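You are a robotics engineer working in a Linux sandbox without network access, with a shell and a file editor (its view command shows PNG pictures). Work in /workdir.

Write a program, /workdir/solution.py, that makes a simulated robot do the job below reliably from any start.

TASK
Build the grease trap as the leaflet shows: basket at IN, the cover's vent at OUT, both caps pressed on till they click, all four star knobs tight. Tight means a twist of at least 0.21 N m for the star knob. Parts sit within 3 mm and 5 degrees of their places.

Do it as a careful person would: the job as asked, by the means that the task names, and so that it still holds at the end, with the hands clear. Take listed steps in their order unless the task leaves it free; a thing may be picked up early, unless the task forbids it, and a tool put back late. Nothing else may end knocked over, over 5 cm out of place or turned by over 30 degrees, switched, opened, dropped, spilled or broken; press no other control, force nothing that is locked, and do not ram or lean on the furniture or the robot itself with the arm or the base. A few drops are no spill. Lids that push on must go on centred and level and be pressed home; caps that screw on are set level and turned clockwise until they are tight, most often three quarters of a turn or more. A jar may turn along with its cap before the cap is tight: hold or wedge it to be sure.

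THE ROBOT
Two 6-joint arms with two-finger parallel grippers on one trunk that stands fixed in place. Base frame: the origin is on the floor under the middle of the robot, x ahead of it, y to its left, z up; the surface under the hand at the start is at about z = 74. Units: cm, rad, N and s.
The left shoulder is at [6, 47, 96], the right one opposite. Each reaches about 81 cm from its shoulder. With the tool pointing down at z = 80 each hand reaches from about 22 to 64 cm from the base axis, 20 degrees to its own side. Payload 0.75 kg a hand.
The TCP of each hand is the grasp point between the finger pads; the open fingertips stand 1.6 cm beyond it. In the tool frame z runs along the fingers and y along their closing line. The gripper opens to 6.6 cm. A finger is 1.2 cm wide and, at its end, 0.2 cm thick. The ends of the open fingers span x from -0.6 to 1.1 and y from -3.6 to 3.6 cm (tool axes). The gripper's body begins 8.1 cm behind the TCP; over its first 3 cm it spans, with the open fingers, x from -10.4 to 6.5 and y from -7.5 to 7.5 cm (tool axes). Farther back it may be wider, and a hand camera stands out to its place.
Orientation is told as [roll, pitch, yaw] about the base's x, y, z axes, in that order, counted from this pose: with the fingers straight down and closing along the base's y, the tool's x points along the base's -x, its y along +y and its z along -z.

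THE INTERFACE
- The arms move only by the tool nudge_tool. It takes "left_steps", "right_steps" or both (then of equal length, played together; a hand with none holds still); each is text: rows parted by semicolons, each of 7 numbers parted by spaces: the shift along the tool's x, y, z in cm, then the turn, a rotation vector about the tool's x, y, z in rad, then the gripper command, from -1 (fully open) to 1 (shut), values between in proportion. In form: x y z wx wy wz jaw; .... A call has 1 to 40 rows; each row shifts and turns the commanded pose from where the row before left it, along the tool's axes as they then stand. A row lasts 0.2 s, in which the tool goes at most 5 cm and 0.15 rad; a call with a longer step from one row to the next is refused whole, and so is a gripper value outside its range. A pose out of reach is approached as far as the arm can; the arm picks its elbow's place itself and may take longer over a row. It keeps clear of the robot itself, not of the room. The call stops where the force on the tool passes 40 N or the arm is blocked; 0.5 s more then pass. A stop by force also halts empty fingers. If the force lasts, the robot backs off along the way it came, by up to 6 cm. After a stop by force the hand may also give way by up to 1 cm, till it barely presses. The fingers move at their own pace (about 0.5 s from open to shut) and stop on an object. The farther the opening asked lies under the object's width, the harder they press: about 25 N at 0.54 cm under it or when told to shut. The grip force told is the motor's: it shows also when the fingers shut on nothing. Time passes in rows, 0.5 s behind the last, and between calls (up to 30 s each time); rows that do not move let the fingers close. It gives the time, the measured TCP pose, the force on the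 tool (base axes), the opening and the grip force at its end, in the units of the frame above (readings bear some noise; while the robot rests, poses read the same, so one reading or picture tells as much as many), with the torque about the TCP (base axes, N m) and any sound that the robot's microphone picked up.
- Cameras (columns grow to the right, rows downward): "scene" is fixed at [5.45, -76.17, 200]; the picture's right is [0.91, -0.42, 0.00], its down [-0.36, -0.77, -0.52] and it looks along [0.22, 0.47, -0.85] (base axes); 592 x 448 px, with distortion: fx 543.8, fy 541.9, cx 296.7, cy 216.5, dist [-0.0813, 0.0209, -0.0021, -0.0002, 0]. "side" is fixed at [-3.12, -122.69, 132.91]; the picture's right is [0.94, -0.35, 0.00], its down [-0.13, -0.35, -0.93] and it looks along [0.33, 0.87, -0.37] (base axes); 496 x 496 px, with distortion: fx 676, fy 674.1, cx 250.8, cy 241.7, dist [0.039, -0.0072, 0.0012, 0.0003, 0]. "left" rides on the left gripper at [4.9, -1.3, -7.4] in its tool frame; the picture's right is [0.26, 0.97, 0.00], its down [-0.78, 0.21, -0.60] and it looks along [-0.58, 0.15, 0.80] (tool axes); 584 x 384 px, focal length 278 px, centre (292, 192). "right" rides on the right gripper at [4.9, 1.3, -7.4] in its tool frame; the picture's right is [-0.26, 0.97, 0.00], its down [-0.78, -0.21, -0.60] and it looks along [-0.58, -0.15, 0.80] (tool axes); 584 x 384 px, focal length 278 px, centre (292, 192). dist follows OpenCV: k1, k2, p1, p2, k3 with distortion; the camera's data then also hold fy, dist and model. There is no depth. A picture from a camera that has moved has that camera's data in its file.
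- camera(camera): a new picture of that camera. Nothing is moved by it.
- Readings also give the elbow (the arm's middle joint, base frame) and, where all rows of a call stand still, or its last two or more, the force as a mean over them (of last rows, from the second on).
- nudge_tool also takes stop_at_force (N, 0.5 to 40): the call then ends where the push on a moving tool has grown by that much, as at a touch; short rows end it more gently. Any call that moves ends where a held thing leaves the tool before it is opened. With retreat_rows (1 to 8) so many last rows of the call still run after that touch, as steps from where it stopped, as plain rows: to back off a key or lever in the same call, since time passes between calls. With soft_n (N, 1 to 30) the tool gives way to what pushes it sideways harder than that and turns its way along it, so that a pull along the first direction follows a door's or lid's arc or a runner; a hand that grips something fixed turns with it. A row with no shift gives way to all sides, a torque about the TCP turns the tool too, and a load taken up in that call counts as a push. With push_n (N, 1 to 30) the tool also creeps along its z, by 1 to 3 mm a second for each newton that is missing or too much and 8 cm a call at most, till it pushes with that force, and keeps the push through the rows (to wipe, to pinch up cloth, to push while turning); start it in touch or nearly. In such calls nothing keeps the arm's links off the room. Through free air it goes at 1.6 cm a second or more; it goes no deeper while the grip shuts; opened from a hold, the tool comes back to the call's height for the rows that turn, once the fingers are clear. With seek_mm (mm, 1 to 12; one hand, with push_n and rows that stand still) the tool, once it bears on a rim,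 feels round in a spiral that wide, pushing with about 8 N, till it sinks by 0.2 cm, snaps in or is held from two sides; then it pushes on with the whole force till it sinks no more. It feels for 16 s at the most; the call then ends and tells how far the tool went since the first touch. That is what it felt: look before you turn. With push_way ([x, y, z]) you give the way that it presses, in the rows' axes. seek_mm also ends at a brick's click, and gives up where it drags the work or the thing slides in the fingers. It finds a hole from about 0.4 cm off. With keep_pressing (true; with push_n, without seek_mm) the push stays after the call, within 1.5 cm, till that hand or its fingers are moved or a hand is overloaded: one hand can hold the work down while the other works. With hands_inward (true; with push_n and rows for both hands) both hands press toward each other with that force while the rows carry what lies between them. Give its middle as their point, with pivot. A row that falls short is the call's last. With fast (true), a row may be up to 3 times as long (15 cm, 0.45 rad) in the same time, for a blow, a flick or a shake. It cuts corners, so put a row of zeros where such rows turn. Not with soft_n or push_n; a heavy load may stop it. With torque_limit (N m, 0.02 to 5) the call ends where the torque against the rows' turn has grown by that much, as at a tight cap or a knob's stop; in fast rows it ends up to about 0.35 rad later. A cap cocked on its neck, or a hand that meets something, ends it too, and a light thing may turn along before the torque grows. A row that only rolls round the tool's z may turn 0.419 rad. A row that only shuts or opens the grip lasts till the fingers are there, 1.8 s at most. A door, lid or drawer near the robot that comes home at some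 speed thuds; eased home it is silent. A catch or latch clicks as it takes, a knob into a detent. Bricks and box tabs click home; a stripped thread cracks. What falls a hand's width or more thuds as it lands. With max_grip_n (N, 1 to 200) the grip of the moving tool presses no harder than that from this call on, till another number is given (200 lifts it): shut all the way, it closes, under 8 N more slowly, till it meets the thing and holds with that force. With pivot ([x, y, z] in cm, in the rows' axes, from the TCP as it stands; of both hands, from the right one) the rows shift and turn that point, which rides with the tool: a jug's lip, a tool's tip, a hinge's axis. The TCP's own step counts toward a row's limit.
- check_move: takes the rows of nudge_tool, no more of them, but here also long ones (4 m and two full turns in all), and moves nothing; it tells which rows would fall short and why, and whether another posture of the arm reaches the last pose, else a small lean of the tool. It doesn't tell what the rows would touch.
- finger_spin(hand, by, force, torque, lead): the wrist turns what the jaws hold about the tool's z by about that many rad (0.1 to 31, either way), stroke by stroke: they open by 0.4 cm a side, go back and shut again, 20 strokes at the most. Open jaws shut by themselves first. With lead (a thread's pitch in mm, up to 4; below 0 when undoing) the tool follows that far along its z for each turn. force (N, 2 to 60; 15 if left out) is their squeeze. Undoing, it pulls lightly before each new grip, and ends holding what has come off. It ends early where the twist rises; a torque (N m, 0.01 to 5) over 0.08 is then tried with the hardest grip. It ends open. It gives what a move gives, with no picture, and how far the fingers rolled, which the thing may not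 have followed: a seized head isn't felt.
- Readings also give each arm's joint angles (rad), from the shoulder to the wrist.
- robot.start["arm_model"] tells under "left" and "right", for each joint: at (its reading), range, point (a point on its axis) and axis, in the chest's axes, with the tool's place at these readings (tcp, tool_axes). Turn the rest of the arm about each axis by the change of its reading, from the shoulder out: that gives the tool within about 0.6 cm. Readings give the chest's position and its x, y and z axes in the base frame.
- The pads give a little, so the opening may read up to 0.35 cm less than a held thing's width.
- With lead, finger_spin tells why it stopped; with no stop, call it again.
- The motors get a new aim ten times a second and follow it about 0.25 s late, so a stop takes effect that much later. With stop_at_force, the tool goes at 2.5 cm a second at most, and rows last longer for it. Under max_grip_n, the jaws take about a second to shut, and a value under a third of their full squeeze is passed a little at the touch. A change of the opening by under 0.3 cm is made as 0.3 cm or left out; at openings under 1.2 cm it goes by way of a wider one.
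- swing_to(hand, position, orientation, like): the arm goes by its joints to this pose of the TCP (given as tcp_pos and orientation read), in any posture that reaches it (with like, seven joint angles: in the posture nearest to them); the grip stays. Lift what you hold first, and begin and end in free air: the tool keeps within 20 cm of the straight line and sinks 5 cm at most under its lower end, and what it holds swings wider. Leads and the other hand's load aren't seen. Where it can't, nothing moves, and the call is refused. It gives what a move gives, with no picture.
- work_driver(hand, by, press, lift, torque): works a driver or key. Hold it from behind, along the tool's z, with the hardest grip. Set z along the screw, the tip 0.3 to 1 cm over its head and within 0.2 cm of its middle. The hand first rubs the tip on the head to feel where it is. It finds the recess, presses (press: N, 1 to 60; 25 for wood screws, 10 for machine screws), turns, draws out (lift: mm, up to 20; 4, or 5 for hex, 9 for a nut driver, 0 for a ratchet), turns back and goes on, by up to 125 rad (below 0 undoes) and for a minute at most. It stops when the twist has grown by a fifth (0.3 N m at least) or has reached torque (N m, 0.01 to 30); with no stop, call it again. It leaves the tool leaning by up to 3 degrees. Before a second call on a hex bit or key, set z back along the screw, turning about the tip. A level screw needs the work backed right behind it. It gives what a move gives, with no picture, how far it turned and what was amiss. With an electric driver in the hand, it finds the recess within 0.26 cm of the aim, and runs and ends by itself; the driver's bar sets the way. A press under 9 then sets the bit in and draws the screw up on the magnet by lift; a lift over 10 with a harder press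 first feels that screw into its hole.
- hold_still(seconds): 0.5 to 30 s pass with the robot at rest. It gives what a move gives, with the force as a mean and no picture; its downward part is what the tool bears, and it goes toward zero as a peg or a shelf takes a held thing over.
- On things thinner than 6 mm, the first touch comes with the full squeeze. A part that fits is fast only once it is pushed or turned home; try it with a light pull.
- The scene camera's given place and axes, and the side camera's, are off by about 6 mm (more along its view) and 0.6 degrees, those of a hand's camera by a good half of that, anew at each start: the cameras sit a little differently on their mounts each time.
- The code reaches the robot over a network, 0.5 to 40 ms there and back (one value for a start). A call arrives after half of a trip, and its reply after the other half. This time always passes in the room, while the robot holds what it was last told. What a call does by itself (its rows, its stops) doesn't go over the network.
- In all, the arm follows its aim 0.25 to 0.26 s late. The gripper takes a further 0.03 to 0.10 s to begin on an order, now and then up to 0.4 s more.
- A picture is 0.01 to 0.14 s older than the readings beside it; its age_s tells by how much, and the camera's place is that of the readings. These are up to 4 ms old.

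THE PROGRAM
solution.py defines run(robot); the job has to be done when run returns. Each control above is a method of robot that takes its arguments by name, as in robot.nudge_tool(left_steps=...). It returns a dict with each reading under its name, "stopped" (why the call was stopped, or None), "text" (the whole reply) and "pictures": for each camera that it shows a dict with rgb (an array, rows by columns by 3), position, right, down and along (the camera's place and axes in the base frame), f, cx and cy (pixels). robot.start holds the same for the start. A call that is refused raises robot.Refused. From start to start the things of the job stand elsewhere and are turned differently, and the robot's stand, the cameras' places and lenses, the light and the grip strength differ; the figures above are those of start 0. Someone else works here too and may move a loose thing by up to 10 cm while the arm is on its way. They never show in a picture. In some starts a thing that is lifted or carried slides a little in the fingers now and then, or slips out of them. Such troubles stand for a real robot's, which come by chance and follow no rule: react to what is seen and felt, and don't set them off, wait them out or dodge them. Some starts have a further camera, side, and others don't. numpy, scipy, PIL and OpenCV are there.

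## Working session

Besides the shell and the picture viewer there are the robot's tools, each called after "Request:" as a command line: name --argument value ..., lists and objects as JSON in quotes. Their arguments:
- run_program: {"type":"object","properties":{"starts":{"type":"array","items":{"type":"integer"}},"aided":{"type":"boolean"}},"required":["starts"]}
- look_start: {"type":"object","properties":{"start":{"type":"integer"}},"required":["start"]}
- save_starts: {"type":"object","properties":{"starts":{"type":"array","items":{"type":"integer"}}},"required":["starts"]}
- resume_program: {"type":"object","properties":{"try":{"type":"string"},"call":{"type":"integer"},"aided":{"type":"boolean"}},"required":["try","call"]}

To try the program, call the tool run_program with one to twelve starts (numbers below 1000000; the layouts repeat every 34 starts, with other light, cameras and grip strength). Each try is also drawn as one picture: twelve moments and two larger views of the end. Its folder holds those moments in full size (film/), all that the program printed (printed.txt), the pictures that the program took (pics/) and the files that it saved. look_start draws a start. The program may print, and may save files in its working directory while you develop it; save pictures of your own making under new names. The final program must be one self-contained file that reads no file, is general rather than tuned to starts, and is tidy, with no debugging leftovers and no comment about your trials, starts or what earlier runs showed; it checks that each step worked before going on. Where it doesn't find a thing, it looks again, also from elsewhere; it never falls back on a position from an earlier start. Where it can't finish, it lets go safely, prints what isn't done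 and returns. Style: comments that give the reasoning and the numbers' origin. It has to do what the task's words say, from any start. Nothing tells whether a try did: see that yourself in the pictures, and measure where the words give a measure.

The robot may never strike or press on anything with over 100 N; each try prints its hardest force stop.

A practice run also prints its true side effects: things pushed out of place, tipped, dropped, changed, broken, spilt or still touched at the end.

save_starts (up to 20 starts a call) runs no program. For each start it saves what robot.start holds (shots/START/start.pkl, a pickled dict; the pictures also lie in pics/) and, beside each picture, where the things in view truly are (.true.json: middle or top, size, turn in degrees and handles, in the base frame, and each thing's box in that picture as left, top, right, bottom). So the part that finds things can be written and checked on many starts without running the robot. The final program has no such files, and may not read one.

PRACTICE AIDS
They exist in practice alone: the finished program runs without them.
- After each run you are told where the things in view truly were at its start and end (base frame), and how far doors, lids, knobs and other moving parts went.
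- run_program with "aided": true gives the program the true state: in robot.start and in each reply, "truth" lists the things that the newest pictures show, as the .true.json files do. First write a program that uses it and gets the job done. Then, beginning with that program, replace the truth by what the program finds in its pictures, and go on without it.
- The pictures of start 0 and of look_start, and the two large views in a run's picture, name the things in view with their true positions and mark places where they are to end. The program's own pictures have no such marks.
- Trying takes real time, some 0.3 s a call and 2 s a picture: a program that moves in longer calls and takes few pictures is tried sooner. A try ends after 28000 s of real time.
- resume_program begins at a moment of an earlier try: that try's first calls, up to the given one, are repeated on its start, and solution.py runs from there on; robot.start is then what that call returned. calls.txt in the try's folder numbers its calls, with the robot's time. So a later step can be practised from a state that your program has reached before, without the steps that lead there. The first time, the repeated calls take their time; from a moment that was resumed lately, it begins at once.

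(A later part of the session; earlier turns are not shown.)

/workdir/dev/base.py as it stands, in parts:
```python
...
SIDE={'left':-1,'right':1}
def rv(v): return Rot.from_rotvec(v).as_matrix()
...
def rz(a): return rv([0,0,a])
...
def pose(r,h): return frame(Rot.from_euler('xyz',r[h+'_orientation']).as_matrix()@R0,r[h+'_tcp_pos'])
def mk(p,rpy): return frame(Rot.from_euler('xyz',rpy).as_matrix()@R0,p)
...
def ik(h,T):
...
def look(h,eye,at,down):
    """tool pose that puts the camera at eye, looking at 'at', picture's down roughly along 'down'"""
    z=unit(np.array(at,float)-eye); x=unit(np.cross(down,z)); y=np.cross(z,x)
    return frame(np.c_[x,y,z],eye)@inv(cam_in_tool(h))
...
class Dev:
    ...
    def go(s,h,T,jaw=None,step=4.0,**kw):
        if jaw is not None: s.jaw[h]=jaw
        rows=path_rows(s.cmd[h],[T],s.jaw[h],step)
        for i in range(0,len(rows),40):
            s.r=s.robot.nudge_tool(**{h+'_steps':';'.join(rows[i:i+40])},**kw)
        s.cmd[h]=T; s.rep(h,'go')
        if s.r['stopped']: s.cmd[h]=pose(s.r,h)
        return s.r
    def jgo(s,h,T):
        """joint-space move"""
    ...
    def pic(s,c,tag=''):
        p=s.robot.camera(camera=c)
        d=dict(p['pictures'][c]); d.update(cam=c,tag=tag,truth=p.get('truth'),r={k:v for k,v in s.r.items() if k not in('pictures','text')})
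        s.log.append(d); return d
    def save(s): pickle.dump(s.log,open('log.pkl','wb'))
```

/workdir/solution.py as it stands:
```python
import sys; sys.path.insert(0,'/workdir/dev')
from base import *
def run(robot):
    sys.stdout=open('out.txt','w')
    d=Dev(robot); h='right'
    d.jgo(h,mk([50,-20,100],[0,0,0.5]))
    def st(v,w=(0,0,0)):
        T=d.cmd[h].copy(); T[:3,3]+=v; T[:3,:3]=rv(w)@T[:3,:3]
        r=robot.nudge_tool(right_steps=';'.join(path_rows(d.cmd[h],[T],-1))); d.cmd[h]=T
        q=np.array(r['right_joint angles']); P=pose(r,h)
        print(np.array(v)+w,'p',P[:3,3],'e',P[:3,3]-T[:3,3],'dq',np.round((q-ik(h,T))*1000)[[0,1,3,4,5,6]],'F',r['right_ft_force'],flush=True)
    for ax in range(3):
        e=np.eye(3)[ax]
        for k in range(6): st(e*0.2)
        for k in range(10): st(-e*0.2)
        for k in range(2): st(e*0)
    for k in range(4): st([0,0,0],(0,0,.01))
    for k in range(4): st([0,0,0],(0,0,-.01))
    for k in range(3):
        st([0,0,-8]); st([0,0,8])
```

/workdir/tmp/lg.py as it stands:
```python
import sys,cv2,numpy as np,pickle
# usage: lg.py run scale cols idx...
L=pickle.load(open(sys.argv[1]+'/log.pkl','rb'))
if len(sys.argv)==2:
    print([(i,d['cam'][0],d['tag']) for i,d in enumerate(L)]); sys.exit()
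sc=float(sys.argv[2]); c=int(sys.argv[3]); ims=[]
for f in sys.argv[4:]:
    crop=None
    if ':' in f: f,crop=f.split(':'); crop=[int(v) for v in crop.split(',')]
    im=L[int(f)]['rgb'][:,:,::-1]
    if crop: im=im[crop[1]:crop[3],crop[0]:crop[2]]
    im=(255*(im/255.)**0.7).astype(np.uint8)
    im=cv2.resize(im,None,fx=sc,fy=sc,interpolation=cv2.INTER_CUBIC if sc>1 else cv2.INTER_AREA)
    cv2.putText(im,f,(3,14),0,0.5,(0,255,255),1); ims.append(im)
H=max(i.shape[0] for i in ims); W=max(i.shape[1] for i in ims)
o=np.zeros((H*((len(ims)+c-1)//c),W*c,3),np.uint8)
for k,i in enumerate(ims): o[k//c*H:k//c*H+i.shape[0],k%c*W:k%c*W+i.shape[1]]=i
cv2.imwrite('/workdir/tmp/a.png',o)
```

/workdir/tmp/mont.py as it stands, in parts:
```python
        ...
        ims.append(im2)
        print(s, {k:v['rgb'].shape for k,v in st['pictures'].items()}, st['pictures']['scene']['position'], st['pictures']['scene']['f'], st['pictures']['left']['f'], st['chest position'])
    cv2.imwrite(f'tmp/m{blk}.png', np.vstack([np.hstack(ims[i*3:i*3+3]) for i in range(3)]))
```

Request:
run_program --starts '[16]'

```text
start 16: the program ran to its end; ended at 54 s after 69 calls; force stops 0; side effects: none; picture: runs/007_start16/film.png
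truly, at the start (base frame, cm): grease trap tank middle [44.8, 5.1, 81.2], turned -86.0 degrees; strainer basket middle [59.9, -35.8, 80.7], turned -142.0 degrees; weir plate middle [52.5, -13.4, 80.9], turned -90.0 degrees; scum plate middle [52.5, -20.6, 80.9], turned -90.0 degrees; weir plate middle [52.5, -17.0, 80.9], turned -90.0 degrees; scum plate middle [52.5, -24.2, 80.9], turned -90.0 degrees; inlet pipe middle [36.0, -15.9, 79.2], turned -90.0 degrees; outlet tee middle [28.8, -35.4, 76.8], turned 92.0 degrees; grease trap cover middle [50.5, 40.0, 76.8], turned -90.0 degrees; rodding cap middle [32.5, 35.5, 75.9], turned -180.0 degrees; star knob middle [36.3, 59.4, 74.8], turned -79.0 degrees; star knob middle [29.7, 58.6, 74.8], turned 66.0 degrees; star knob middle [36.6, 47.5, 75.6], turned 176.0 degrees; star knob middle [29.3, 44.1, 75.6], turned -38.0 degrees; vent cap middle [31.5, 28.4, 75.6], turned 179.0 degrees; lid board middle [45.0, 40.0, 74.4], turned -90.0 degrees
truly, at the end (base frame, cm): grease trap tank middle [44.8, 5.1, 81.2], turned -86.0 degrees; strainer basket middle [59.9, -35.8, 80.7], turned -142.0 degrees; weir plate middle [52.5, -13.4, 80.9], turned -90.0 degrees; scum plate middle [52.5, -20.6, 80.9], turned -90.0 degrees; weir plate middle [52.5, -17.0, 80.9], turned -90.0 degrees; scum plate middle [52.5, -24.2, 80.9], turned -90.0 degrees; inlet pipe middle [36.0, -15.9, 79.2], turned -90.0 degrees; outlet tee middle [28.8, -35.4, 76.8], turned 92.0 degrees; grease trap cover middle [50.5, 40.0, 76.8], turned -90.0 degrees; rodding cap middle [32.5, 35.5, 75.9], turned -180.0 degrees; star knob middle [36.3, 59.4, 74.8], turned -79.0 degrees; star knob middle [29.7, 58.6, 74.8], turned 66.0 degrees; star knob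 middle [36.6, 47.5, 75.6], turned 176.0 degrees; star knob middle [29.3, 44.1, 75.6], turned -38.0 degrees; vent cap middle [31.5, 28.4, 75.6], turned 179.0 degrees; trap parts board middle [45.0, -23.9, 79.1], turned -90.0 degrees
```

```bash
cd /workdir; cat runs/007*/out.txt | tr -s ' '
```

```text
jgo right 2.6 None at [ 49.81 -20.09 99.99] err [-0.19 -0.09 -0.01] [ 0.35 0.19 -0.23] F [-6.6, -2.7, -1.4] M [-0.04, 0.05, -0.06] open 6.59 0.1 
[0.2 0. 0. ] p [ 49.94 -19.99 100.03] e [-0.26 0.01 0.03] dq [-0. -8. 15. 7. -4. -1.] F [-9.7, -4.9, -2.9]
[0.2 0. 0. ] p [ 50.09 -19.89 100.05] e [-0.31 0.11 0.05] dq [ 2. -8. 15. 7. -3. -1.] F [-9.8, -5.6, -3.9]
[0.2 0. 0. ] p [ 50.29 -19.85 100.03] e [-0.31 0.15 0.03] dq [ 2. -8. 15. 7. -4. -0.] F [-10.4, -5.3, -3.4]
[0.2 0. 0. ] p [ 50.57 -19.87 100.06] e [-0.23 0.13 0.06] dq [ 3. -5. 9. 7. -1. -2.] F [-10.5, -6.4, -2.0]
[0.2 0. 0. ] p [ 50.73 -19.83 100.07] e [-0.27 0.17 0.07] dq [ 3. -5. 6. 7. 1. -0.] F [-10.1, -5.2, -3.1]
[0.2 0. 0. ] p [ 50.92 -19.74 100.06] e [-0.28 0.26 0.06] dq [ 5. -4. 6. 7. 0. -0.] F [-11.0, -4.9, -4.1]
[-0.2 0. 0. ] p [ 50.95 -19.73 99.92] e [-0.05 0.27 -0.08] dq [ 3. 6. -6. 7. 2. -2.] F [4.7, 4.2, 1.5]
[-0.2 0. 0. ] p [ 50.87 -19.78 99.55] e [ 0.07 0.22 -0.45] dq [ 1. 16. -11. 7. 4. -4.] F [8.2, 5.8, 2.3]
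[-0.2 0. 0. ] p [ 50.78 -19.85 99.2 ] e [ 0.18 0.15 -0.8 ] dq [ -1. 25. -14. 9. 6. -6.] F [11.6, 7.2, 2.8]
[-0.2 0. 0. ] p [ 50.63 -19.95 99.12] e [ 0.23 0.05 -0.88] dq [ -3. 23. -11. 9. 4. -8.] F [11.3, 6.3, 3.2]
[-0.2 0. 0. ] p [ 50.43 -20.03 99.13] e [ 0.23 -0.03 -0.87] dq [-5. 22. -8. 9. 2. -8.] F [11.7, 6.3, 2.7]
[-0.2 0. 0. ] p [ 50.32 -20.1 99.06] e [ 0.32 -0.1 -0.94] dq [ -7. 26. -13. 9. 4. -10.] F [10.7, 7.0, 2.0]
[-0.2 0. 0. ] p [ 50.13 -20.21 99.14] e [ 0.33 -0.21 -0.86] dq [ -9. 21. -7. 9. 4. -12.] F [12.1, 6.0, 3.1]
[-0.2 0. 0. ] p [ 49.91 -20.21 99.17] e [ 0.31 -0.21 -0.83] dq [ -9. 20. -5. 9. 1. -12.] F [10.9, 6.1, 1.7]
[-0.2 0. 0. ] p [ 49.7 -20.19 99.2 ] e [ 0.3 -0.19 -0.8 ] dq [-11. 21. -7. 9. 2. -13.] F [12.0, 6.4, 3.3]
[-0.2 0. 0. ] p [ 49.54 -20.21 99.13] e [ 0.34 -0.21 -0.87] dq [-11. 20. -7. 9. 2. -12.] F [11.4, 5.4, 2.6]
[0. 0. 0.] p [ 49.53 -20.21 99.17] e [ 0.33 -0.21 -0.83] dq [-11. 20. -7. 9. 2. -12.] F [11.3, 6.2, 2.2]
[0. 0. 0.] p [ 49.52 -20.2 99.17] e [ 0.32 -0.2 -0.83] dq [-11. 20. -5. 9. 0. -12.] F [10.5, 5.1, 1.5]
[0. 0.2 0. ] p [ 49.46 -20.1 99.2 ] e [ 0.26 -0.3 -0.8 ] dq [-10. 15. 4. 9. -3. -13.] F [9.2, 4.2, 1.7]
[0. 0.2 0. ] p [ 49.34 -19.96 99.2 ] e [ 0.14 -0.36 -0.8 ] dq [-10. 10. 11. 9. -3. -13.] F [-3.8, -3.1, -3.3]
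[0. 0.2 0. ] p [ 49.29 -19.79 99.43] e [ 0.09 -0.39 -0.57] dq [-10. 5. 13. 9. -4. -13.] F [-7.0, -4.4, -3.9]
[0. 0.2 0. ] p [ 49.26 -19.61 99.59] e [ 0.06 -0.41 -0.41] dq [-10. -1. 15. 9. -5. -14.] F [-5.8, -5.7, -2.9]
[0. 0.2 0. ] p [ 49.26 -19.37 99.98] e [ 0.06 -0.37 -0.02] dq [-10. -6. 12. 9. -2. -12.] F [-9.0, -6.3, -3.1]
[0. 0.2 0. ] p [ 49.21 -19.19 100.08] e [ 0.01 -0.39 0.08] dq [ -9. -8. 12. 9. -1. -12.] F [-8.7, -7.4, -3.3]
[ 0. -0.2 0. ] p [ 49.24 -19.16 100.06] e [ 0.04 -0.16 0.06] dq [-6. -2. 2. 9. 3. -9.] F [0.2, -0.9, 0.8]
[ 0. -0.2 0. ] p [ 49.2 -19.15 99.89] e [ 0. 0.05 -0.11] dq [-3. 3. -0. 9. -0. -6.] F [5.7, 3.9, 2.8]
[ 0. -0.2 0. ] p [ 49.16 -19.18 99.67] e [-0.04 0.22 -0.33] dq [ 0. 9. -2. 9. 0. -3.] F [7.0, 4.1, 2.7]
[ 0. -0.2 0. ] p [ 49.13 -19.23 99.56] e [-0.07 0.37 -0.44] dq [ 4. 14. -6. 9. 2. -0.] F [8.4, 6.1, 3.1]
[ 0. -0.2 0. ] p [ 49.17 -19.32 99.46] e [-0.03 0.48 -0.54] dq [ 5. 19. -12. 9. 4. 1.] F [8.4, 5.8, 2.7]
[ 0. -0.2 0. ] p [ 49.22 -19.65 99.23] e [ 0.02 0.35 -0.77] dq [ 3. 22. -12. 9. 4. -1.] F [10.2, 7.6, 2.4]
[ 0. -0.2 0. ] p [ 49.22 -19.84 99.2 ] e [ 0.02 0.36 -0.8 ] dq [ 4. 22. -11. 9. 6. -1.] F [10.8, 7.1, 2.3]
[ 0. -0.2 0. ] p [ 49.2 -20.06 99.27] e [ 0. 0.34 -0.73] dq [ 3. 21. -12. 9. 5. -1.] F [10.3, 7.2, 3.0]
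[ 0. -0.2 0. ] p [ 49.17 -20.27 99.24] e [-0.03 0.33 -0.76] dq [ 3. 19. -7. 9. 4. -2.] F [9.7, 6.9, 2.4]
[ 0. -0.2 0. ] p [ 49.14 -20.49 99.2 ] e [-0.06 0.31 -0.8 ] dq [ 3. 18. -3. 9. -0. -0.] F [10.3, 6.4, 2.6]
[0. 0. 0.] p [ 49.13 -20.5 99.2 ] e [-0.07 0.3 -0.8 ] dq [ 3. 18. -1. 9. -0. -0.] F [10.0, 6.3, 2.6]
[0. 0. 0.] p [ 49.13 -20.51 99.2 ] e [-0.07 0.29 -0.8 ] dq [ 3. 18. -1. 9. -0. -0.] F [9.7, 7.1, 1.6]
[0. 0. 0.2] p [ 49.07 -20.54 99.23] e [-0.13 0.26 -0.97] dq [ 3. 17. 6. 9. -3. -1.] F [3.1, 1.9, -1.6]
[0. 0. 0.2] p [ 48.96 -20.61 99.27] e [-0.24 0.19 -1.13] dq [ 3. 15. 14. 9. -3. -1.] F [-0.2, 1.0, -3.1]
[0. 0. 0.2] p [ 48.96 -20.61 99.53] e [-0.24 0.19 -1.07] dq [ 3. 14. 13. 9. -2. -1.] F [-0.6, 0.3, -3.2]
[0. 0. 0.2] p [ 48.99 -20.63 99.83] e [-0.21 0.17 -0.97] dq [ 3. 13. 9. 9. -2. -1.] F [-1.3, -0.7, -3.1]
[0. 0. 0.2] p [ 48.94 -20.66 99.9 ] e [-0.26 0.14 -1.1 ] dq [ 1. 13. 16. 9. -4. -1.] F [-2.1, 0.5, -3.1]
[0. 0. 0.2] p [ 48.99 -20.65 100.33] e [-0.21 0.15 -0.87] dq [ 1. 12. 10. 9. -1. -1.] F [-2.3, -1.0, -3.0]
[ 0. 0. -0.2] p [ 49.05 -20.59 100.35] e [-0.15 0.21 -0.65] dq [ 1. 13. 2. 9. 3. -1.] F [1.5, 1.5, -0.7]
[ 0. 0. -0.2] p [ 49.17 -20.51 100.31] e [-0.03 0.29 -0.49] dq [ 1. 13. -5. 9. 2. -1.] F [8.0, 5.9, 2.3]
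[ 0. 0. -0.2] p [ 49.24 -20.51 100.18] e [ 0.04 0.29 -0.42] dq [ 1. 14. -6. 9. 2. -1.] F [7.0, 6.3, 2.5]
[ 0. 0. -0.2] p [ 49.25 -20.5 100.07] e [ 0.05 0.3 -0.33] dq [ 1. 15. -11. 9. 5. -1.] F [6.5, 3.8, 1.5]
[ 0. 0. -0.2] p [ 49.28 -20.5 99.89] e [ 0.08 0.3 -0.31] dq [ 1. 13. -14. 9. 5. -1.] F [8.2, 4.0, 2.8]
[ 0. 0. -0.2] p [ 49.2 -20.54 99.55] e [ 0. 0.26 -0.45] dq [ 1. 14. -7. 9. 4. -1.] F [8.5, 6.5, 1.7]
[ 0. 0. -0.2] p [ 49.22 -20.54 99.33] e [ 0.02 0.26 -0.47] dq [ 1. 14. -7. 9. 2. -1.] F [7.9, 4.8, 2.3]
[ 0. 0. -0.2] p [ 49.17 -20.57 98.94] e [-0.03 0.23 -0.66] dq [ 1. 14. -2. 9. -0. -1.] F [10.4, 5.3, 1.6]
[ 0. 0. -0.2] p [ 49.19 -20.58 98.84] e [-0.01 0.22 -0.56] dq [ 1. 15. -4. 9. 2. -1.] F [9.4, 5.5, 2.0]
[ 0. 0. -0.2] p [ 49.2 -20.58 98.71] e [ 0. 0.22 -0.49] dq [ 1. 15. -8. 9. 4. -1.] F [8.9, 6.2, 3.4]
[0. 0. 0.] p [ 49.19 -20.59 98.66] e [-0.01 0.21 -0.54] dq [ 1. 13. -4. 9. 3. -1.] F [8.3, 5.4, 1.0]
[0. 0. 0.] p [ 49.19 -20.6 98.66] e [-0.01 0.2 -0.54] dq [ 1. 13. -4. 9. 1. -1.] F [8.2, 5.6, 2.2]
[0. 0. 0.01] p [ 49.17 -20.57 98.66] e [-0.03 0.23 -0.54] dq [-0. 13. -4. 10. 1. -2.] F [7.7, 5.8, 2.2]
[0. 0. 0.01] p [ 49.17 -20.62 98.62] e [-0.03 0.18 -0.58] dq [-0. 13. -2. 9. 1. 3.] F [8.6, 5.6, 1.6]
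[0. 0. 0.01] p [ 49.14 -20.58 98.62] e [-0.06 0.22 -0.58] dq [-0. 13. -2. 10. -1. -1.] F [8.0, 6.2, 1.9]
[0. 0. 0.01] p [ 49.17 -20.63 98.58] e [-0.03 0.17 -0.62] dq [-0. 13. 1. 9. -1. 2.] F [8.4, 6.0, 2.5]
[ 0. 0. -0.01] p [ 49.12 -20.61 98.55] e [-0.08 0.19 -0.65] dq [-0. 13. 1. 10. -2. -8.] F [8.6, 5.6, 1.3]
[ 0. 0. -0.01] p [ 49.16 -20.66 98.5 ] e [-0.04 0.14 -0.7 ] dq [-0. 13. 3. 7. -4. -9.] F [7.6, 4.6, 1.3]
[ 0. 0. -0.01] p [ 49.09 -20.66 98.51] e [-0.11 0.14 -0.69] dq [ -0. 12. 3. 9. -1. -11.] F [1.4, 0.6, -2.0]
[ 0. 0. -0.01] p [ 49.02 -20.67 98.54] e [-0.18 0.13 -0.66] dq [ -0. 12. 3. 10. 1. -14.] F [0.6, 1.0, -0.8]
[ 0 0 -8] p [ 49.29 -20.53 91.77] e [0.09 0.27 0.57] dq [ -0. -2. -15. 12. 10. -14.] F [0.7, 0.4, 2.6]
[0 0 8] p [ 48.92 -20.72 97.86] e [-0.28 0.08 -1.34] dq [ -0. 12. 27. 12. -15. -12.] F [-0.5, 0.9, -3.6]
[ 0 0 -8] p [ 49.2 -20.64 91.81] e [0. 0.16 0.61] dq [ -0. -10. -1. 12. 0. -12.] F [0.7, 0.8, 2.5]
[0 0 8] p [ 48.94 -20.73 97.81] e [-0.26 0.07 -1.39] dq [ -0. 12. 27. 12. -16. -10.] F [-0.4, -0.2, -2.1]
[ 0 0 -8] p [ 49.16 -20.62 91.87] e [-0.04 0.18 0.67] dq [ -0. -14. 2. 10. 0. -10.] F [1.4, 0.7, 2.2]
[0 0 8] p [ 48.85 -20.8 97.88] e [-0.35 -0. -1.32] dq [ -0. 6. 34. 10. -18. -10.] F [1.6, 1.6, -3.2]
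```

```bash
cd /workdir
cd dev; cat > m1_geom.py <<'E'
import cv2
import numpy as np
from scipy.spatial.transform import Rotation

# ======================================================================================
# Rigid motions. A pose is a 4 x 4 matrix; lengths are in cm.
# ======================================================================================
X, Y, Z = np.eye(3)
DEG = np.pi / 180


def rot(vector):
    return cv2.Rodrigues(np.asarray(vector, float))[0]


def rotvec(R):
    return Rotation.from_matrix(R[:3, :3]).as_rotvec()


def frame(R=np.eye(3), p=(0, 0, 0)):
    T = np.eye(4)
    T[:3, :3], T[:3, 3] = R, p
    return T


def shift(*p):
    return frame(p=np.ravel(p))


def turn(vector, about=(0, 0, 0)):
    R = rot(vector)
    return frame(R, about - R @ about)


def inv(T):
    return frame(T[:3, :3].T, -T[:3, :3].T @ T[:3, 3])


def apply(T, points):
    return np.asarray(points) @ T[:3, :3].T + T[:3, 3]


def unit(v):
    return v / (np.linalg.norm(v, axis=-1, keepdims=True) + 1e-12)


def norm(v):
    return float(np.linalg.norm(v))


def wrap(angle, period=2 * np.pi):
    return (angle + period / 2) % period - period / 2


def flat(x, y, z, yaw):
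    """The pose of a thing that stands level."""
    return frame(rot(Z * yaw), (x, y, z))


def yaw_of(T):
    return np.arctan2(T[1, 0], T[0, 0])


def tilt_of(T):
    return np.arccos(np.clip(T[2, 2], -1, 1))


def moved(T, step):
    """T shifted by step[:3] and turned by step[3:] about its own origin, in the outer axes."""
    return frame(rot(step[3:]) @ T[:3, :3], T[:3, 3] + step[:3])


def step_to(A, B):
    """The step with moved(A, step) == B."""
    return np.r_[B[:3, 3] - A[:3, 3], rotvec(B[:3, :3] @ A[:3, :3].T)]


def spread(xy, z, tilt, yaw):
    """Covariance of a pose from its standard deviations in cm and degrees."""
    return np.diag(np.array([xy, xy, z, tilt * DEG, tilt * DEG, yaw * DEG]) ** 2)


def in_axes(cov, R):
    """A pose covariance told along the columns of R, in the outer axes."""
    B = np.kron(np.eye(2), R[:3, :3])
    return B @ cov @ B.T
E
cat > m2_shape.py <<'E'
from m1_geom import *
# ======================================================================================
# Shapes: unions of convex solids, with the edges that a camera can see on them.
# ======================================================================================


class Solid:
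    """A convex outline drawn out from lo to hi along an axis (0, 1, 2: x, y, z).

    The outline is told in the two axes that follow: (y, z), (z, x) or (x, y)."""

    def __init__(self, outline, axis, lo, hi, drawn=True):
        outline = np.array(outline, float)
        order = np.argsort([(axis + 1) % 3, (axis + 2) % 3, axis])
        self.ends = [np.c_[outline, np.full(len(outline), h)][:, order] for h in (lo, hi)]
        self.corners = np.vstack(self.ends)
        a, b = self.ends
        along = np.eye(3)[axis]
        normals = np.vstack([unit(np.cross(np.roll(a, -1, 0) - a, along)), along, along])
        anchors = np.vstack([a, a[0], b[0]])
        normals *= np.sign(((anchors - self.corners.mean(0)) * normals).sum(1))[:, None]
        self.planes = np.c_[normals, -(normals * anchors).sum(1)]
        self.lines = [*zip(a, b), *zip(a, np.roll(a, -1, 0)), *zip(b, np.roll(b, -1, 0))] if drawn else []
        self.rings, self.barrel = [], None


def box(x0, x1, y0, y1, z0, z1, drawn=True):
    return Solid([(x0, y0), (x1, y0), (x1, y1), (x0, y1)], 2, z0, z1, drawn)


def pipe(middle, axis, lo, hi, radius, bore=None):
    """A round solid. It shows its end circles and, as the view has it, two lines of outline."""
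    angles = np.arange(12) * np.pi / 6
    solid = Solid(middle + radius * np.c_[np.cos(angles), np.sin(angles)], axis, lo, hi, drawn=False)
    ends = [end.mean(0) for end in solid.ends]
    solid.rings = [(end, axis, r) for end in ends for r in (radius, bore) if r]
    solid.barrel = (*ends, radius)
    return solid


class Shape:
    """Solids, and flat marks on them (lines and rings), sampled every `pitch` cm along their edges."""

    def __init__(self, solids, pitch, lines=(), rings=(), like=None):
        self.solids, self.pitch = solids, pitch
        self.planes = np.vstack([s.planes for s in solids]).astype(np.float32)
        self.first = np.cumsum([0] + [len(s.planes) for s in solids[:-1]])
        self.corners = np.vstack([s.corners for s in solids])
        self.middle = (self.corners.min(0) + self.corners.max(0)) / 2
        self.radius = np.linalg.norm(self.corners - self.middle, axis=1).max()
        self.barrels = [s.barrel for s in solids if s.barrel]
        edges = [line for s in solids for line in s.lines]
        lines = edges + list(lines)
        self.counts = like.counts if like else [max(1, round(norm(np.subtract(b, a)) / pitch)) for a, b in lines]
        points, tangents = [], []
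        for (a, b), n in zip(lines, self.counts):
            along = np.subtract(b, a)
            points.append(a + np.outer((np.arange(n) + 0.5) / n, along))
            tangents.append(np.tile(unit(along), (n, 1)))
        for middle, axis, radius in [ring for s in solids for ring in s.rings] + list(rings):
            u, v = np.eye(3)[[(axis + 1) % 3, (axis + 2) % 3]]
            angles = np.linspace(0, 2 * np.pi, 32 if radius > 0.6 else 10, endpoint=False)[:, None]
            points.append(middle + radius * (np.cos(angles) * u + np.sin(angles) * v))
            tangents.append(np.cos(angles) * v - np.sin(angles) * u)
        points, tangents = np.vstack(points), np.vstack(tangents)
        self.creases = like.creases if like else self.find_creases(points, tangents, sum(self.counts[:len(edges)]))
        self.points, self.tangents = points[self.creases], tangents[self.creases]

    def find_creases(self, points, tangents, count):
        """Where solids join flush or overlap, their edges are none of the whole shape."""
        u = unit(np.cross(tangents, [0.31, 0.57, 0.76]))
        v = np.cross(tangents, u)
        inside = sum((self.depth(points + 0.02 * (np.cos(a) * u + np.sin(a) * v)) > 0).astype(int)
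                     for a in np.arange(24) * np.pi / 12 + 0.05)
        keep = (inside != 12) & (inside < 23)
        keep[count:] = inside[count:] < 23
        return keep

    def heights(self, points):
        return points.astype(np.float32) @ self.planes[:, :3].T + self.planes[:, 3]

    def depth(self, points):
        """How deep points lie in the shape; outside, minus (at most) their distance from it."""
        return -np.maximum.reduceat(self.heights(points), self.first, axis=1).min(1)

    def entry(self, eye, points, grow=0.0):
        """For the rays from eye (0) through points (1): where each first meets the shape, else inf."""
        start = self.heights(eye[None]) - np.float32(grow)
        slope = (points - eye).astype(np.float32) @ self.planes[:, :3].T
        slope[slope == 0] = 1e-9
        at = -start / slope
        enter = np.maximum.reduceat(np.where(slope < 0, at, 0), self.first, axis=1)
        leave = np.minimum.reduceat(np.where(slope > 0, at, np.inf), self.first, axis=1)
        return np.where(enter < leave, enter, np.inf).min(1)

    def edges(self, eye):
        """All edge samples and their tangents for a camera at eye, hidden ones included."""
        points, tangents = [self.points], [self.tangents]
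        for a, b, radius in self.barrels:
            along = unit(b - a)
            out = eye - a - along * ((eye - a) @ along)
            cos = min(radius / (norm(out) + 1e-9), 1.0)
            n = max(2, round(norm(b - a) / self.pitch + 0.01))
            for sign in (-1, 1):
                side = radius * (cos * unit(out) + sign * np.sqrt(1 - cos * cos) * np.cross(along, unit(out)))
                points.append(a + side + np.outer((np.arange(n) + 0.5) / n, b - a))
                tangents.append(np.tile(along, (n, 1)))
        return np.vstack(points), np.vstack(tangents)
E
cat > m4_vision.py <<'E'
from m2_shape import *
# ======================================================================================
# Seeing: a shape's pose is found by laying its edges on the edges of a picture.
# ======================================================================================


class View:
    """One picture, free of distortion, with the pose of its camera (x right, y down, z along)."""

    def __init__(self, picture, pose=None):
        rgb = np.ascontiguousarray(picture["rgb"])
        self.f = np.array([picture["f"], picture.get("fy", picture["f"])])
        self.centre = np.array([picture["cx"], picture["cy"]]) - 0.5      # pixel i spans i to i + 1
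        if "dist" in picture:
            K = np.array([[self.f[0], 0, self.centre[0]], [0, self.f[1], self.centre[1]], [0, 0, 1]])
            rgb = cv2.undistort(rgb, K, np.array(picture["dist"], float))
        self.rgb = rgb.astype(np.float32)
        self.size = np.array(rgb.shape[1::-1])
        told = frame(np.c_[picture["right"], picture["down"], picture["along"]], picture["position"])
        self.pose = frame(rot(rotvec(told)), told[:3, 3]) if pose is None else pose
        self.free = np.ones(rgb.shape[:2], bool)        # False where the fingers are
        # Colour gradients at twice the resolution, as a share of the brightness around them, so that
        # edges count alike in light and shade.
        fine = cv2.GaussianBlur(cv2.resize(self.rgb, None, fx=2, fy=2, interpolation=cv2.INTER_CUBIC), (0, 0), 1.2)
        gx, gy = (cv2.Sobel(fine, cv2.CV_32F, *d, ksize=1) for d in ((1, 0), (0, 1)))
        mean = np.full((1, 3), 1 / 3, np.float32)
        self.tensor = cv2.merge([cv2.transform(g, mean) for g in (gx * gx, gx * gy, gy * gy)])
        self.light = cv2.GaussianBlur(cv2.transform(self.rgb, mean), (0, 0), 3) + 40

    def project(self, points):
        local = apply(inv(self.pose), points)
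        return local[..., :2] / np.maximum(local[..., 2:], 0.5) * self.f + self.centre

    def rays(self, pixels):
        pixels = np.asarray(pixels, float)
        local = np.concatenate([(pixels - self.centre) / self.f, np.ones(pixels.shape[:-1] + (1,))], -1)
        return local @ self.pose[:3, :3].T

    def on_plane(self, pixels, z):
        rays = self.rays(pixels)
        return self.pose[:3, 3] + rays * (z - self.pose[2, 3]) / np.minimum(rays[..., 2:], -1e-3)

    def shows(self, pixels, rim=3):
        inside = ((pixels >= rim) & (pixels < self.size - 1 - rim)).all(-1)
        index = np.clip(np.rint(pixels), 0, self.size - 1).astype(int)
        return inside & self.free[index[..., 1], index[..., 0]]

    def hidden(self, points, things, grow=0.0):
        """Which points lie behind one of the things, given as (shape, pose)."""
        eye = self.pose[:3, 3]
        rays = points - eye
        length = np.linalg.norm(rays, axis=1)
        hidden = np.zeros(len(points), bool)
        for shape, T in things:
            to = apply(T, shape.middle) - eye
            along = np.clip(rays @ to / length, 0, length)
            near = np.flatnonzero(~hidden & (to @ to - 2 * along * (rays @ to) / length + along ** 2
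                                             < (shape.radius + abs(grow)) ** 2))
            if len(near):
                back = inv(T)
                met = shape.entry(apply(back, eye), apply(back, points[near]), grow)
                hidden[near] = met < 1 - max(grow, 0) * 3 / length[near]
        return hidden

    def visible_edges(self, shape, T, others=()):
        """Indices into shape.edges of the samples that the picture should show."""
        points, tangents = shape.edges(apply(inv(T), self.pose[:3, 3]))
        points, tangents = apply(T, points), tangents @ T[:3, :3].T
        rays = points - self.pose[:3, 3]
        index = np.flatnonzero(self.shows(self.project(points)) & (rays @ self.pose[:3, 2] > 2)
                               & (np.abs((unit(rays) * tangents).sum(1)) < 0.97))
        index = index[~self.hidden(points[index], [(shape, T)], -0.012)]
        index = index[~self.hidden(points[index], others, 0.05)]
        return index, points[index], tangents[index]

    def normals(self, points, tangents):
        """Pixels of edge samples, their normals there, and the move along these for a cm in space."""
        pixels = self.project(points)
        along = unit(self.project(points + 0.01 * tangents) - pixels)
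        normals = np.c_[along[:, 1], -along[:, 0]]
        depth = (points - self.pose[:3, 3]) @ self.pose[:3, 2]
        local = np.c_[normals * self.f, -(normals * (pixels - self.centre)).sum(1)] / depth[:, None]
        return pixels, normals, local @ self.pose[:3, :3].T

    def peaks(self, pixels, normals, reach):
        """Edges of the picture that cross the normals: strength (0 to 1) and offset, per half pixel."""
        offsets = np.arange(-2 * reach - 1, 2 * reach + 2) / 2
        at = (pixels[:, None] + offsets[:, None] * normals[:, None]).astype(np.float32)
        side = np.c_[-normals[:, 1], normals[:, 0]].astype(np.float32)[:, None]
        tensor = sum(cv2.remap(self.tensor, 2 * (at + s * side) + 0.5, None, cv2.INTER_LINEAR)
                     for s in (-1.2, 0, 1.2)) / 3
        nx, ny = normals.T.astype(np.float32)
        across = (tensor * np.c_[nx * nx, 2 * nx * ny, ny * ny][:, None]).sum(2)
        lengthwise = tensor[..., 0] + tensor[..., 2] - across
        slope = np.sqrt(np.maximum(across, 0))
        before, here, after = slope[:, :-2], slope[:, 1:-1], slope[:, 2:]
        # A true edge runs the way the model's does; 4 % of the brightness per pixel counts as half sure.
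        clear = np.sqrt(np.maximum(across - 4 * lengthwise, 0)) / cv2.remap(self.light, at, None, cv2.INTER_LINEAR)
        clear = (clear * self.shows(at, 1))[:, 1:-1]
        strength = clear ** 2 / (clear ** 2 + 0.04 ** 2) * ((here >= before) & (here > after))
        between = np.clip(0.25 * (before - after) / np.minimum(before - 2 * here + after, -1e-6), -0.25, 0.25)
        return strength, offsets[1:-1] + between
E
cat > parts0.py <<'E'
from m2_shape import *
from types import SimpleNamespace as NS
TANK=dict(L=13.0,W=7.9,H=13.0,t=0.3,fl=0.3,FW=9.9,ft=0.4,sx=10.0,sy=8.9,sr=0.27,sh=14.4,nw=1.9,nz=7.3,
  s0=-2.6,sp=2.4,sg=0.28,rt=0.3,rd=0.8,rz=11.6,rc=0.6,rl=0.2,
  c0=-12.2,c1=-5.8,cw=5.7,ct=0.45,ch=1.3,cl=3.2,cm=1.8,r0=9.2,rw=0.35,rh=1.6)
def tank(p,like=None):
    p=NS(**p); S=[box(-p.L,p.L,-p.W,p.W,0,p.fl)]
    for s in(-1,1):
        S.append(box(-p.L,p.L,s*(p.W-p.t),s*p.W,p.fl,p.H))
        S.append(box(-p.L,p.L,s*p.W,s*p.FW,p.H-p.ft,p.H))
        S.append(box(s*(p.L-p.t),s*p.L,-(p.W-p.t),p.W-p.t,p.fl,p.nz))
        for u in(-1,1):
            S.append(box(s*(p.L-p.t),s*p.L,u*p.nw,u*(p.W-p.t),p.nz,p.H))
            S.append(pipe((s*p.sx,u*p.sy),2,p.H,p.sh,p.sr))
            for k in range(4):
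                x=p.s0+k*p.sp
                S.append(Solid([(p.fl,x+u*p.sg),(p.rz-p.rc,x+u*p.sg),(p.rz,x+u*(p.sg+p.rl)),(p.rz,x+u*(p.sg+p.rt)),(p.fl,x+u*(p.sg+p.rt))],1,s*(p.W-p.t-p.rd),s*(p.W-p.t)))
        cx=(p.c0+p.c1)/2
        S.append(box(cx-p.cm,cx+p.cm,s*p.cw,s*(p.cw+p.ct),p.fl,p.ch))
    S.append(box(p.c0-p.ct,p.c0,-p.cl,p.cl,p.fl,p.ch)); S.append(box(p.c1,p.c1+p.ct,-p.cl,p.cl,p.fl,p.ch))
    S.append(box(p.r0,p.L-p.t,-p.rw,p.rw,p.fl,p.rh))
    return Shape(S,0.8,like=like)
E
cat > show.py <<'E'
from m4_vision import *
import pickle
np.set_printoptions(precision=2,suppress=True,linewidth=160)
def load(run):
    import glob
    return pickle.load(open(glob.glob(f'/workdir/runs/{run}*/log.pkl')[0],'rb'))
def overlay(v,things,sc=2,crop=None,gamma=0.7,tag='',col=None):
    im=(255*(v.rgb[:,:,::-1]/255)**gamma).astype(np.uint8).copy()
    e=cv2.morphologyEx(v.free.astype(np.uint8),cv2.MORPH_GRADIENT,np.ones((2,2)))>0
    im[e]=(255,0,255)
    im=cv2.resize(im,None,fx=sc,fy=sc,interpolation=cv2.INTER_CUBIC)
    cols=[(0,0,255),(0,255,0),(255,0,255),(0,255,255),(255,255,0),(0,128,255)]
    for k,(sh,T) in enumerate(things):
        _,P,t=v.visible_edges(sh,T,[o for j,o in enumerate(things) if j!=k])
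        a=(v.project(P-t*0.08*sh.pitch)+.5)*sc-.5; b=(v.project(P+t*0.08*sh.pitch)+.5)*sc-.5
        for p,q in zip(a,b): cv2.line(im,tuple((p*16).astype(int)),tuple((q*16).astype(int)),col or cols[k%6],1,cv2.LINE_AA,4)
    if crop: im=im[int(crop[1]*sc):int(crop[3]*sc),int(crop[0]*sc):int(crop[2]*sc)].copy()
    cv2.putText(im,str(tag),(3,14),0,0.5,(0,255,255),1)
    return im
def sheet(ims,c,name='/workdir/tmp/a.png'):
    H=max(i.shape[0] for i in ims); W=max(i.shape[1] for i in ims)
    o=np.zeros((H*((len(ims)+c-1)//c),W*c,3),np.uint8)
    for k,i in enumerate(ims): o[k//c*H:k//c*H+i.shape[0],k%c*W:k%c*W+i.shape[1]]=i
    cv2.imwrite(name,o)
E
cat > /workdir/tmp/t1.py <<'E'
import sys; sys.path.insert(0,'/workdir/dev')
from show import *; from parts0 import *
L=load('006'); sh=tank(TANK); print(len(sh.points),len(sh.planes))
T=flat(44.8,5.1,74,-86*DEG)
sheet([overlay(View(L[i]),[(sh,T)],1.3,tag=i) for i in(2,3,23,24)],2)
E
python3 /workdir/tmp/t1.py
```

```text
2010 264
```

View /workdir/tmp/a.png

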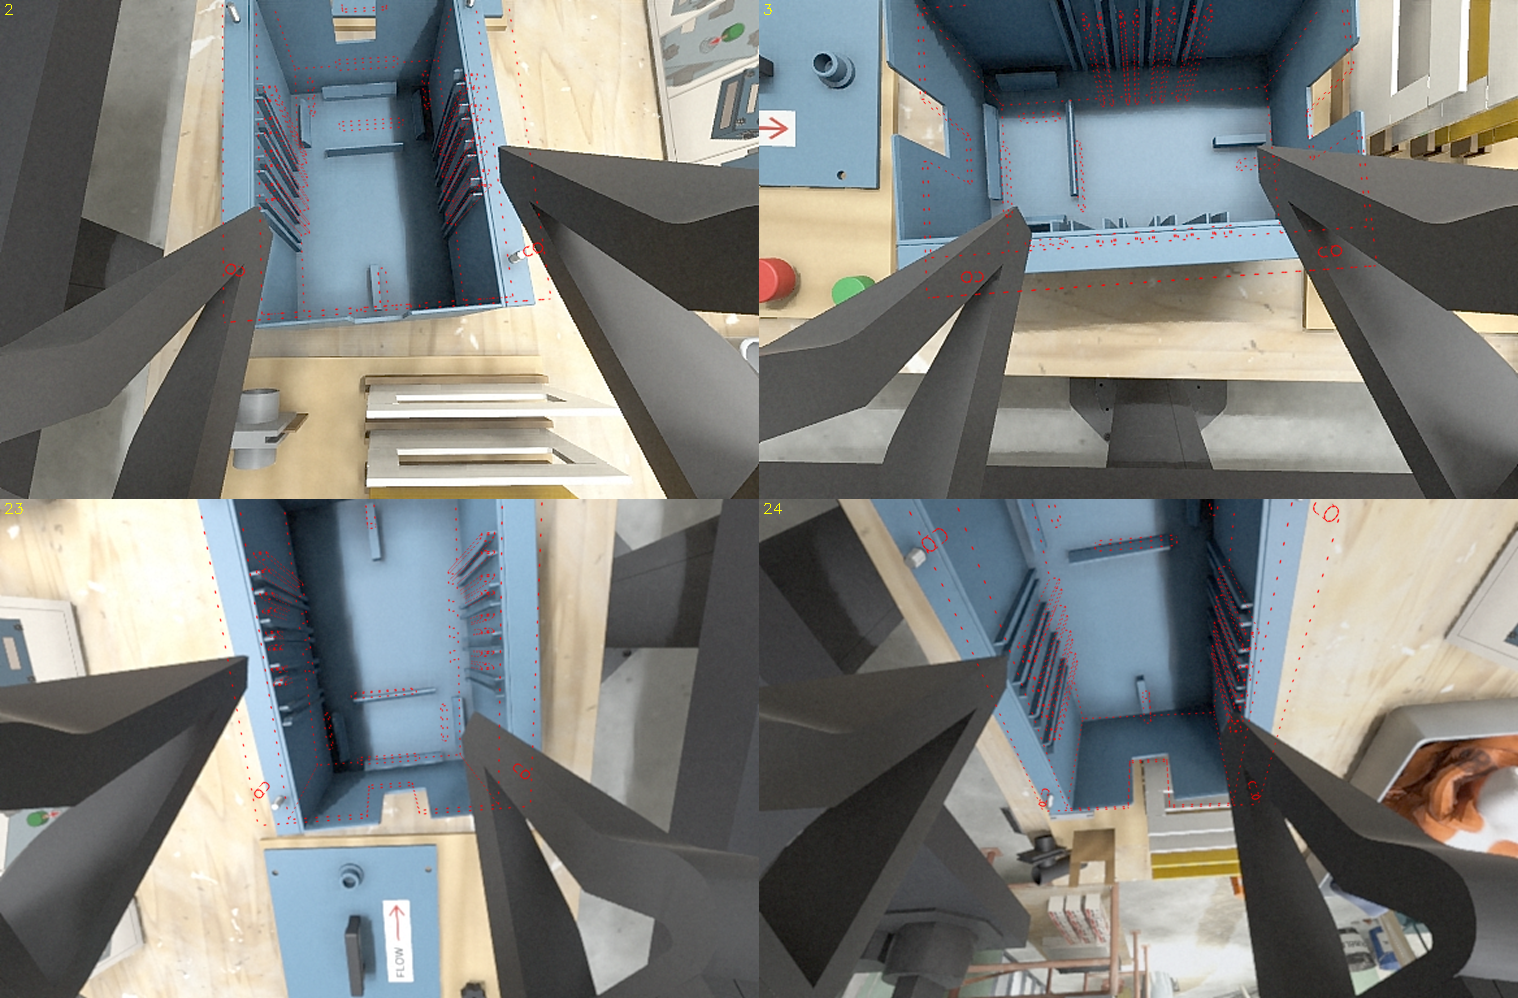

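```bash
cd /workdir; cat >> dev/base.py <<'E'
def view(d,h,at,dist,az,el,tag,up=0.38,safe=101,signs=(1,-1),roll=0):
    """camera at azimuth az (deg, direction from thing to camera), elevation el"""
    az,el=np.radians([az,el]); at=np.array(at,float)
    v=np.array([np.cos(az)*np.cos(el),np.sin(az)*np.cos(el),np.sin(el)]); eye=at+v*dist
    dn=np.array([-np.cos(az)*np.sin(el),-np.sin(az)*np.sin(el),np.cos(el)])
    dn=rv(v*np.radians(roll))@dn
    for sg in signs:
        T=look(h,eye,at+sg*dn*dist*up,sg*dn)
        q=ik(h,T)
        if q is None or abs(q[6])>2.95 or abs(q[4])>2.9 or q[5]>2.1 or T[2,2]>-0.3 : continue
        T2=T.copy(); T2[2,3]=max(T[2,3],safe)
        if ik(h,T2) is None: continue
        break
    else: print('skip',tag); return
    hi=d.cmd[h].copy(); hi[2,3]=max(hi[2,3],safe)
    if ik(h,hi) is not None and hi[2,3]>d.cmd[h][2,3]: d.go(h,hi)
    d.jgo(h,T2); d.go(h,T); d.go(h,T); d.pic(h,tag)
E
cat > solution.py <<'E'
import sys; sys.path.insert(0,'/workdir/dev')
from base import *
def run(robot):
    sys.stdout=open('out.txt','w')
    d=Dev(robot); tr={t['name']:t for t in robot.start['truth']}
    d.jgo('left',mk([30,45,105],[0,0,0]))
    d.jgo('right',mk([30,-45,105],[0,0,0]))
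    for h,p in(('left',[47,42,84]),('right',[42,-42,88])):
        d.jgo(h,mk([p[0],p[1],100],[0,0,0 if h=='left' else 1.2])); d.go(h,mk(p,[0,0,0 if h=='left' else 1.2]))
        for o in(6.6,5,3.7,2.8,2,1.2,0.5,0,6.6):
            d.go(h,d.cmd[h],1-o/3.3); d.go(h,d.cmd[h]); d.pic(h,'fingers')
        d.go(h,mk([p[0],p[1],102],[0,0,0 if h=='left' else 1.2]))
    # one hand looks at the other
    d.jgo('right',mk([30,-8,102],[0,0,0]))
    for yaw in(0,1.57,3.14,-1.2):
      for jaw in(-1,1):
        d.jgo('right',mk([30,-8,102],[0,0,yaw])); d.go('right',d.cmd['right'],jaw); d.go('right',d.cmd['right'])
        T=look('left',np.array([30,20,109.]),[30,-8,101],[0,0,-1.])
        if yaw==0 and jaw==-1: print(ik('left',T)); d.jgo('left',T)
        d.pic('left','hand')
    d.jgo('left',mk([30,45,105],[0,0,0])); d.go('right',d.cmd['right'],-1)
    t=tr['grease trap tank']; TT=frame(rz(np.radians(t['yaw'])),[*t['centre'][:2],74])
    P=lambda *p: (TT@[*p,1])[:3]
    for h,a0 in(('right',-120),('left',130)):
        sx=1 if h=='right' else -1
        for at,ds,az,el,up in((P(0,0,10),36,a0,60,.15),(P(0,0,10),34,a0+40,65,.15),(P(0,0,10),34,a0-40,65,.15),(P(0,0,10),30,a0,40,.15),
              (P(1,-7,12),15,0,55,.35),(P(1,7,12),15,180,55,.35),(P(1,-7,12),15,0,75,.35),(P(1,7,12),15,180,75,.35),(P(1,-7,12),15,a0,75,.35),
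              (P(13*sx,0,11),15,-90*sx,60,.35),(P(13*sx,0,11),15,90*sx,60,.35),(P(13*sx,0,11),15,180,65,.35),
              (P(10*sx,-9,13),13,180,55,.3),(P(10*sx,-9,13),13,a0,60,.3),(P(10*sx,0,1),23,-90*sx,85,.35),(P(10*sx,0,1),25,90*sx,65,.35)):
            view(d,h,at,ds,az,el,'tank',up,safe=97)
        d.go(h,frame(d.cmd[h][:3,:3],d.cmd[h][:3,3]+[0,0,3]))
        d.jgo(h,mk([30,-45*SIDE[h],105],[0,0,0]))
    d.save()
E
```

```text
(no output)
```

Request:
run_program --starts '[16]' --aided true

```text
start 16: the program ran to its end; ended at 288 s after 225 calls; force stops 0; side effects: none; picture: runs/008_start16/film.png
truly, at the start (base frame, cm): grease trap tank middle [44.8, 5.1, 81.2], turned -86.0 degrees; strainer basket middle [59.9, -35.8, 80.7], turned -142.0 degrees; weir plate middle [52.5, -13.4, 80.9], turned -90.0 degrees; scum plate middle [52.5, -20.6, 80.9], turned -90.0 degrees; weir plate middle [52.5, -17.0, 80.9], turned -90.0 degrees; scum plate middle [52.5, -24.2, 80.9], turned -90.0 degrees; inlet pipe middle [36.0, -15.9, 79.2], turned -90.0 degrees; outlet tee middle [28.8, -35.4, 76.8], turned 92.0 degrees; grease trap cover middle [50.5, 40.0, 76.8], turned -90.0 degrees; rodding cap middle [32.5, 35.5, 75.9], turned -180.0 degrees; star knob middle [36.3, 59.4, 74.8], turned -79.0 degrees; star knob middle [29.7, 58.6, 74.8], turned 66.0 degrees; star knob middle [36.6, 47.5, 75.6], turned 176.0 degrees; star knob middle [29.3, 44.1, 75.6], turned -38.0 degrees; vent cap middle [31.5, 28.4, 75.6], turned 179.0 degrees; lid board middle [45.0, 40.0, 74.4], turned -90.0 degrees
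truly, at the end (base frame, cm): grease trap tank middle [44.8, 5.1, 81.2], turned -86.0 degrees; strainer basket middle [59.9, -35.8, 80.7], turned -142.0 degrees; weir plate middle [52.5, -13.4, 80.9], turned -90.0 degrees; scum plate middle [52.5, -20.6, 80.9], turned -90.0 degrees; weir plate middle [52.5, -17.0, 80.9], turned -90.0 degrees; scum plate middle [52.5, -24.2, 80.9], turned -90.0 degrees; inlet pipe middle [36.0, -15.9, 79.2], turned -90.0 degrees; outlet tee middle [28.8, -35.4, 76.8], turned 92.0 degrees; grease trap cover middle [50.5, 40.0, 76.8], turned -90.0 degrees; rodding cap middle [32.5, 35.5, 75.9], turned -180.0 degrees; star knob middle [36.3, 59.4, 74.8], turned -79.0 degrees; star knob middle [29.7, 58.6, 74.8], turned 66.0 degrees; star knob middle [36.6, 47.5, 75.6], turned 176.0 degrees; star knob middle [29.3, 44.1, 75.6], turned -38.0 degrees; vent cap middle [31.5, 28.4, 75.6], turned 179.0 degrees; lid board middle [45.0, 40.0, 74.4], turned -90.0 degrees
```

```bash
cd /workdir; python3 tmp/lg.py runs/008_start16; python3 tmp/lg.py runs/008_start16 0.9 3 0 3 6 9 14 16 18 19 20 21 22 23
```

```text
[(0, 'l', 'fingers'), (1, 'l', 'fingers'), (2, 'l', 'fingers'), (3, 'l', 'fingers'), (4, 'l', 'fingers'), (5, 'l', 'fingers'), (6, 'l', 'fingers'), (7, 'l', 'fingers'), (8, 'l', 'fingers'), (9, 'r', 'fingers'), (10, 'r', 'fingers'), (11, 'r', 'fingers'), (12, 'r', 'fingers'), (13, 'r', 'fingers'), (14, 'r', 'fingers'), (15, 'r', 'fingers'), (16, 'r', 'fingers'), (17, 'r', 'fingers'), (18, 'l', 'hand'), (19, 'l', 'hand'), (20, 'l', 'hand'), (21, 'l', 'hand'), (22, 'l', 'hand'), (23, 'l', 'hand'), (24, 'l', 'hand'), (25, 'l', 'hand'), (26, 'r', 'tank'), (27, 'r', 'tank'), (28, 'r', 'tank'), (29, 'r', 'tank'), (30, 'r', 'tank'), (31, 'r',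 'tank'), (32, 'r', 'tank'), (33, 'r', 'tank'), (34, 'r', 'tank'), (35, 'r', 'tank'), (36, 'r', 'tank'), (37, 'l', 'tank'), (38, 'l', 'tank'), (39, 'l', 'tank'), (40, 'l', 'tank'), (41, 'l', 'tank'), (42, 'l', 'tank'), (43, 'l', 'tank'), (44, 'l', 'tank'), (45, 'l', 'tank'), (46, 'l', 'tank'), (47, 'l', 'tank'), (48, 'l', 'tank'), (49, 'l', 'tank'), (50, 'l', 'tank'), (51, 'l', 'tank')]
```

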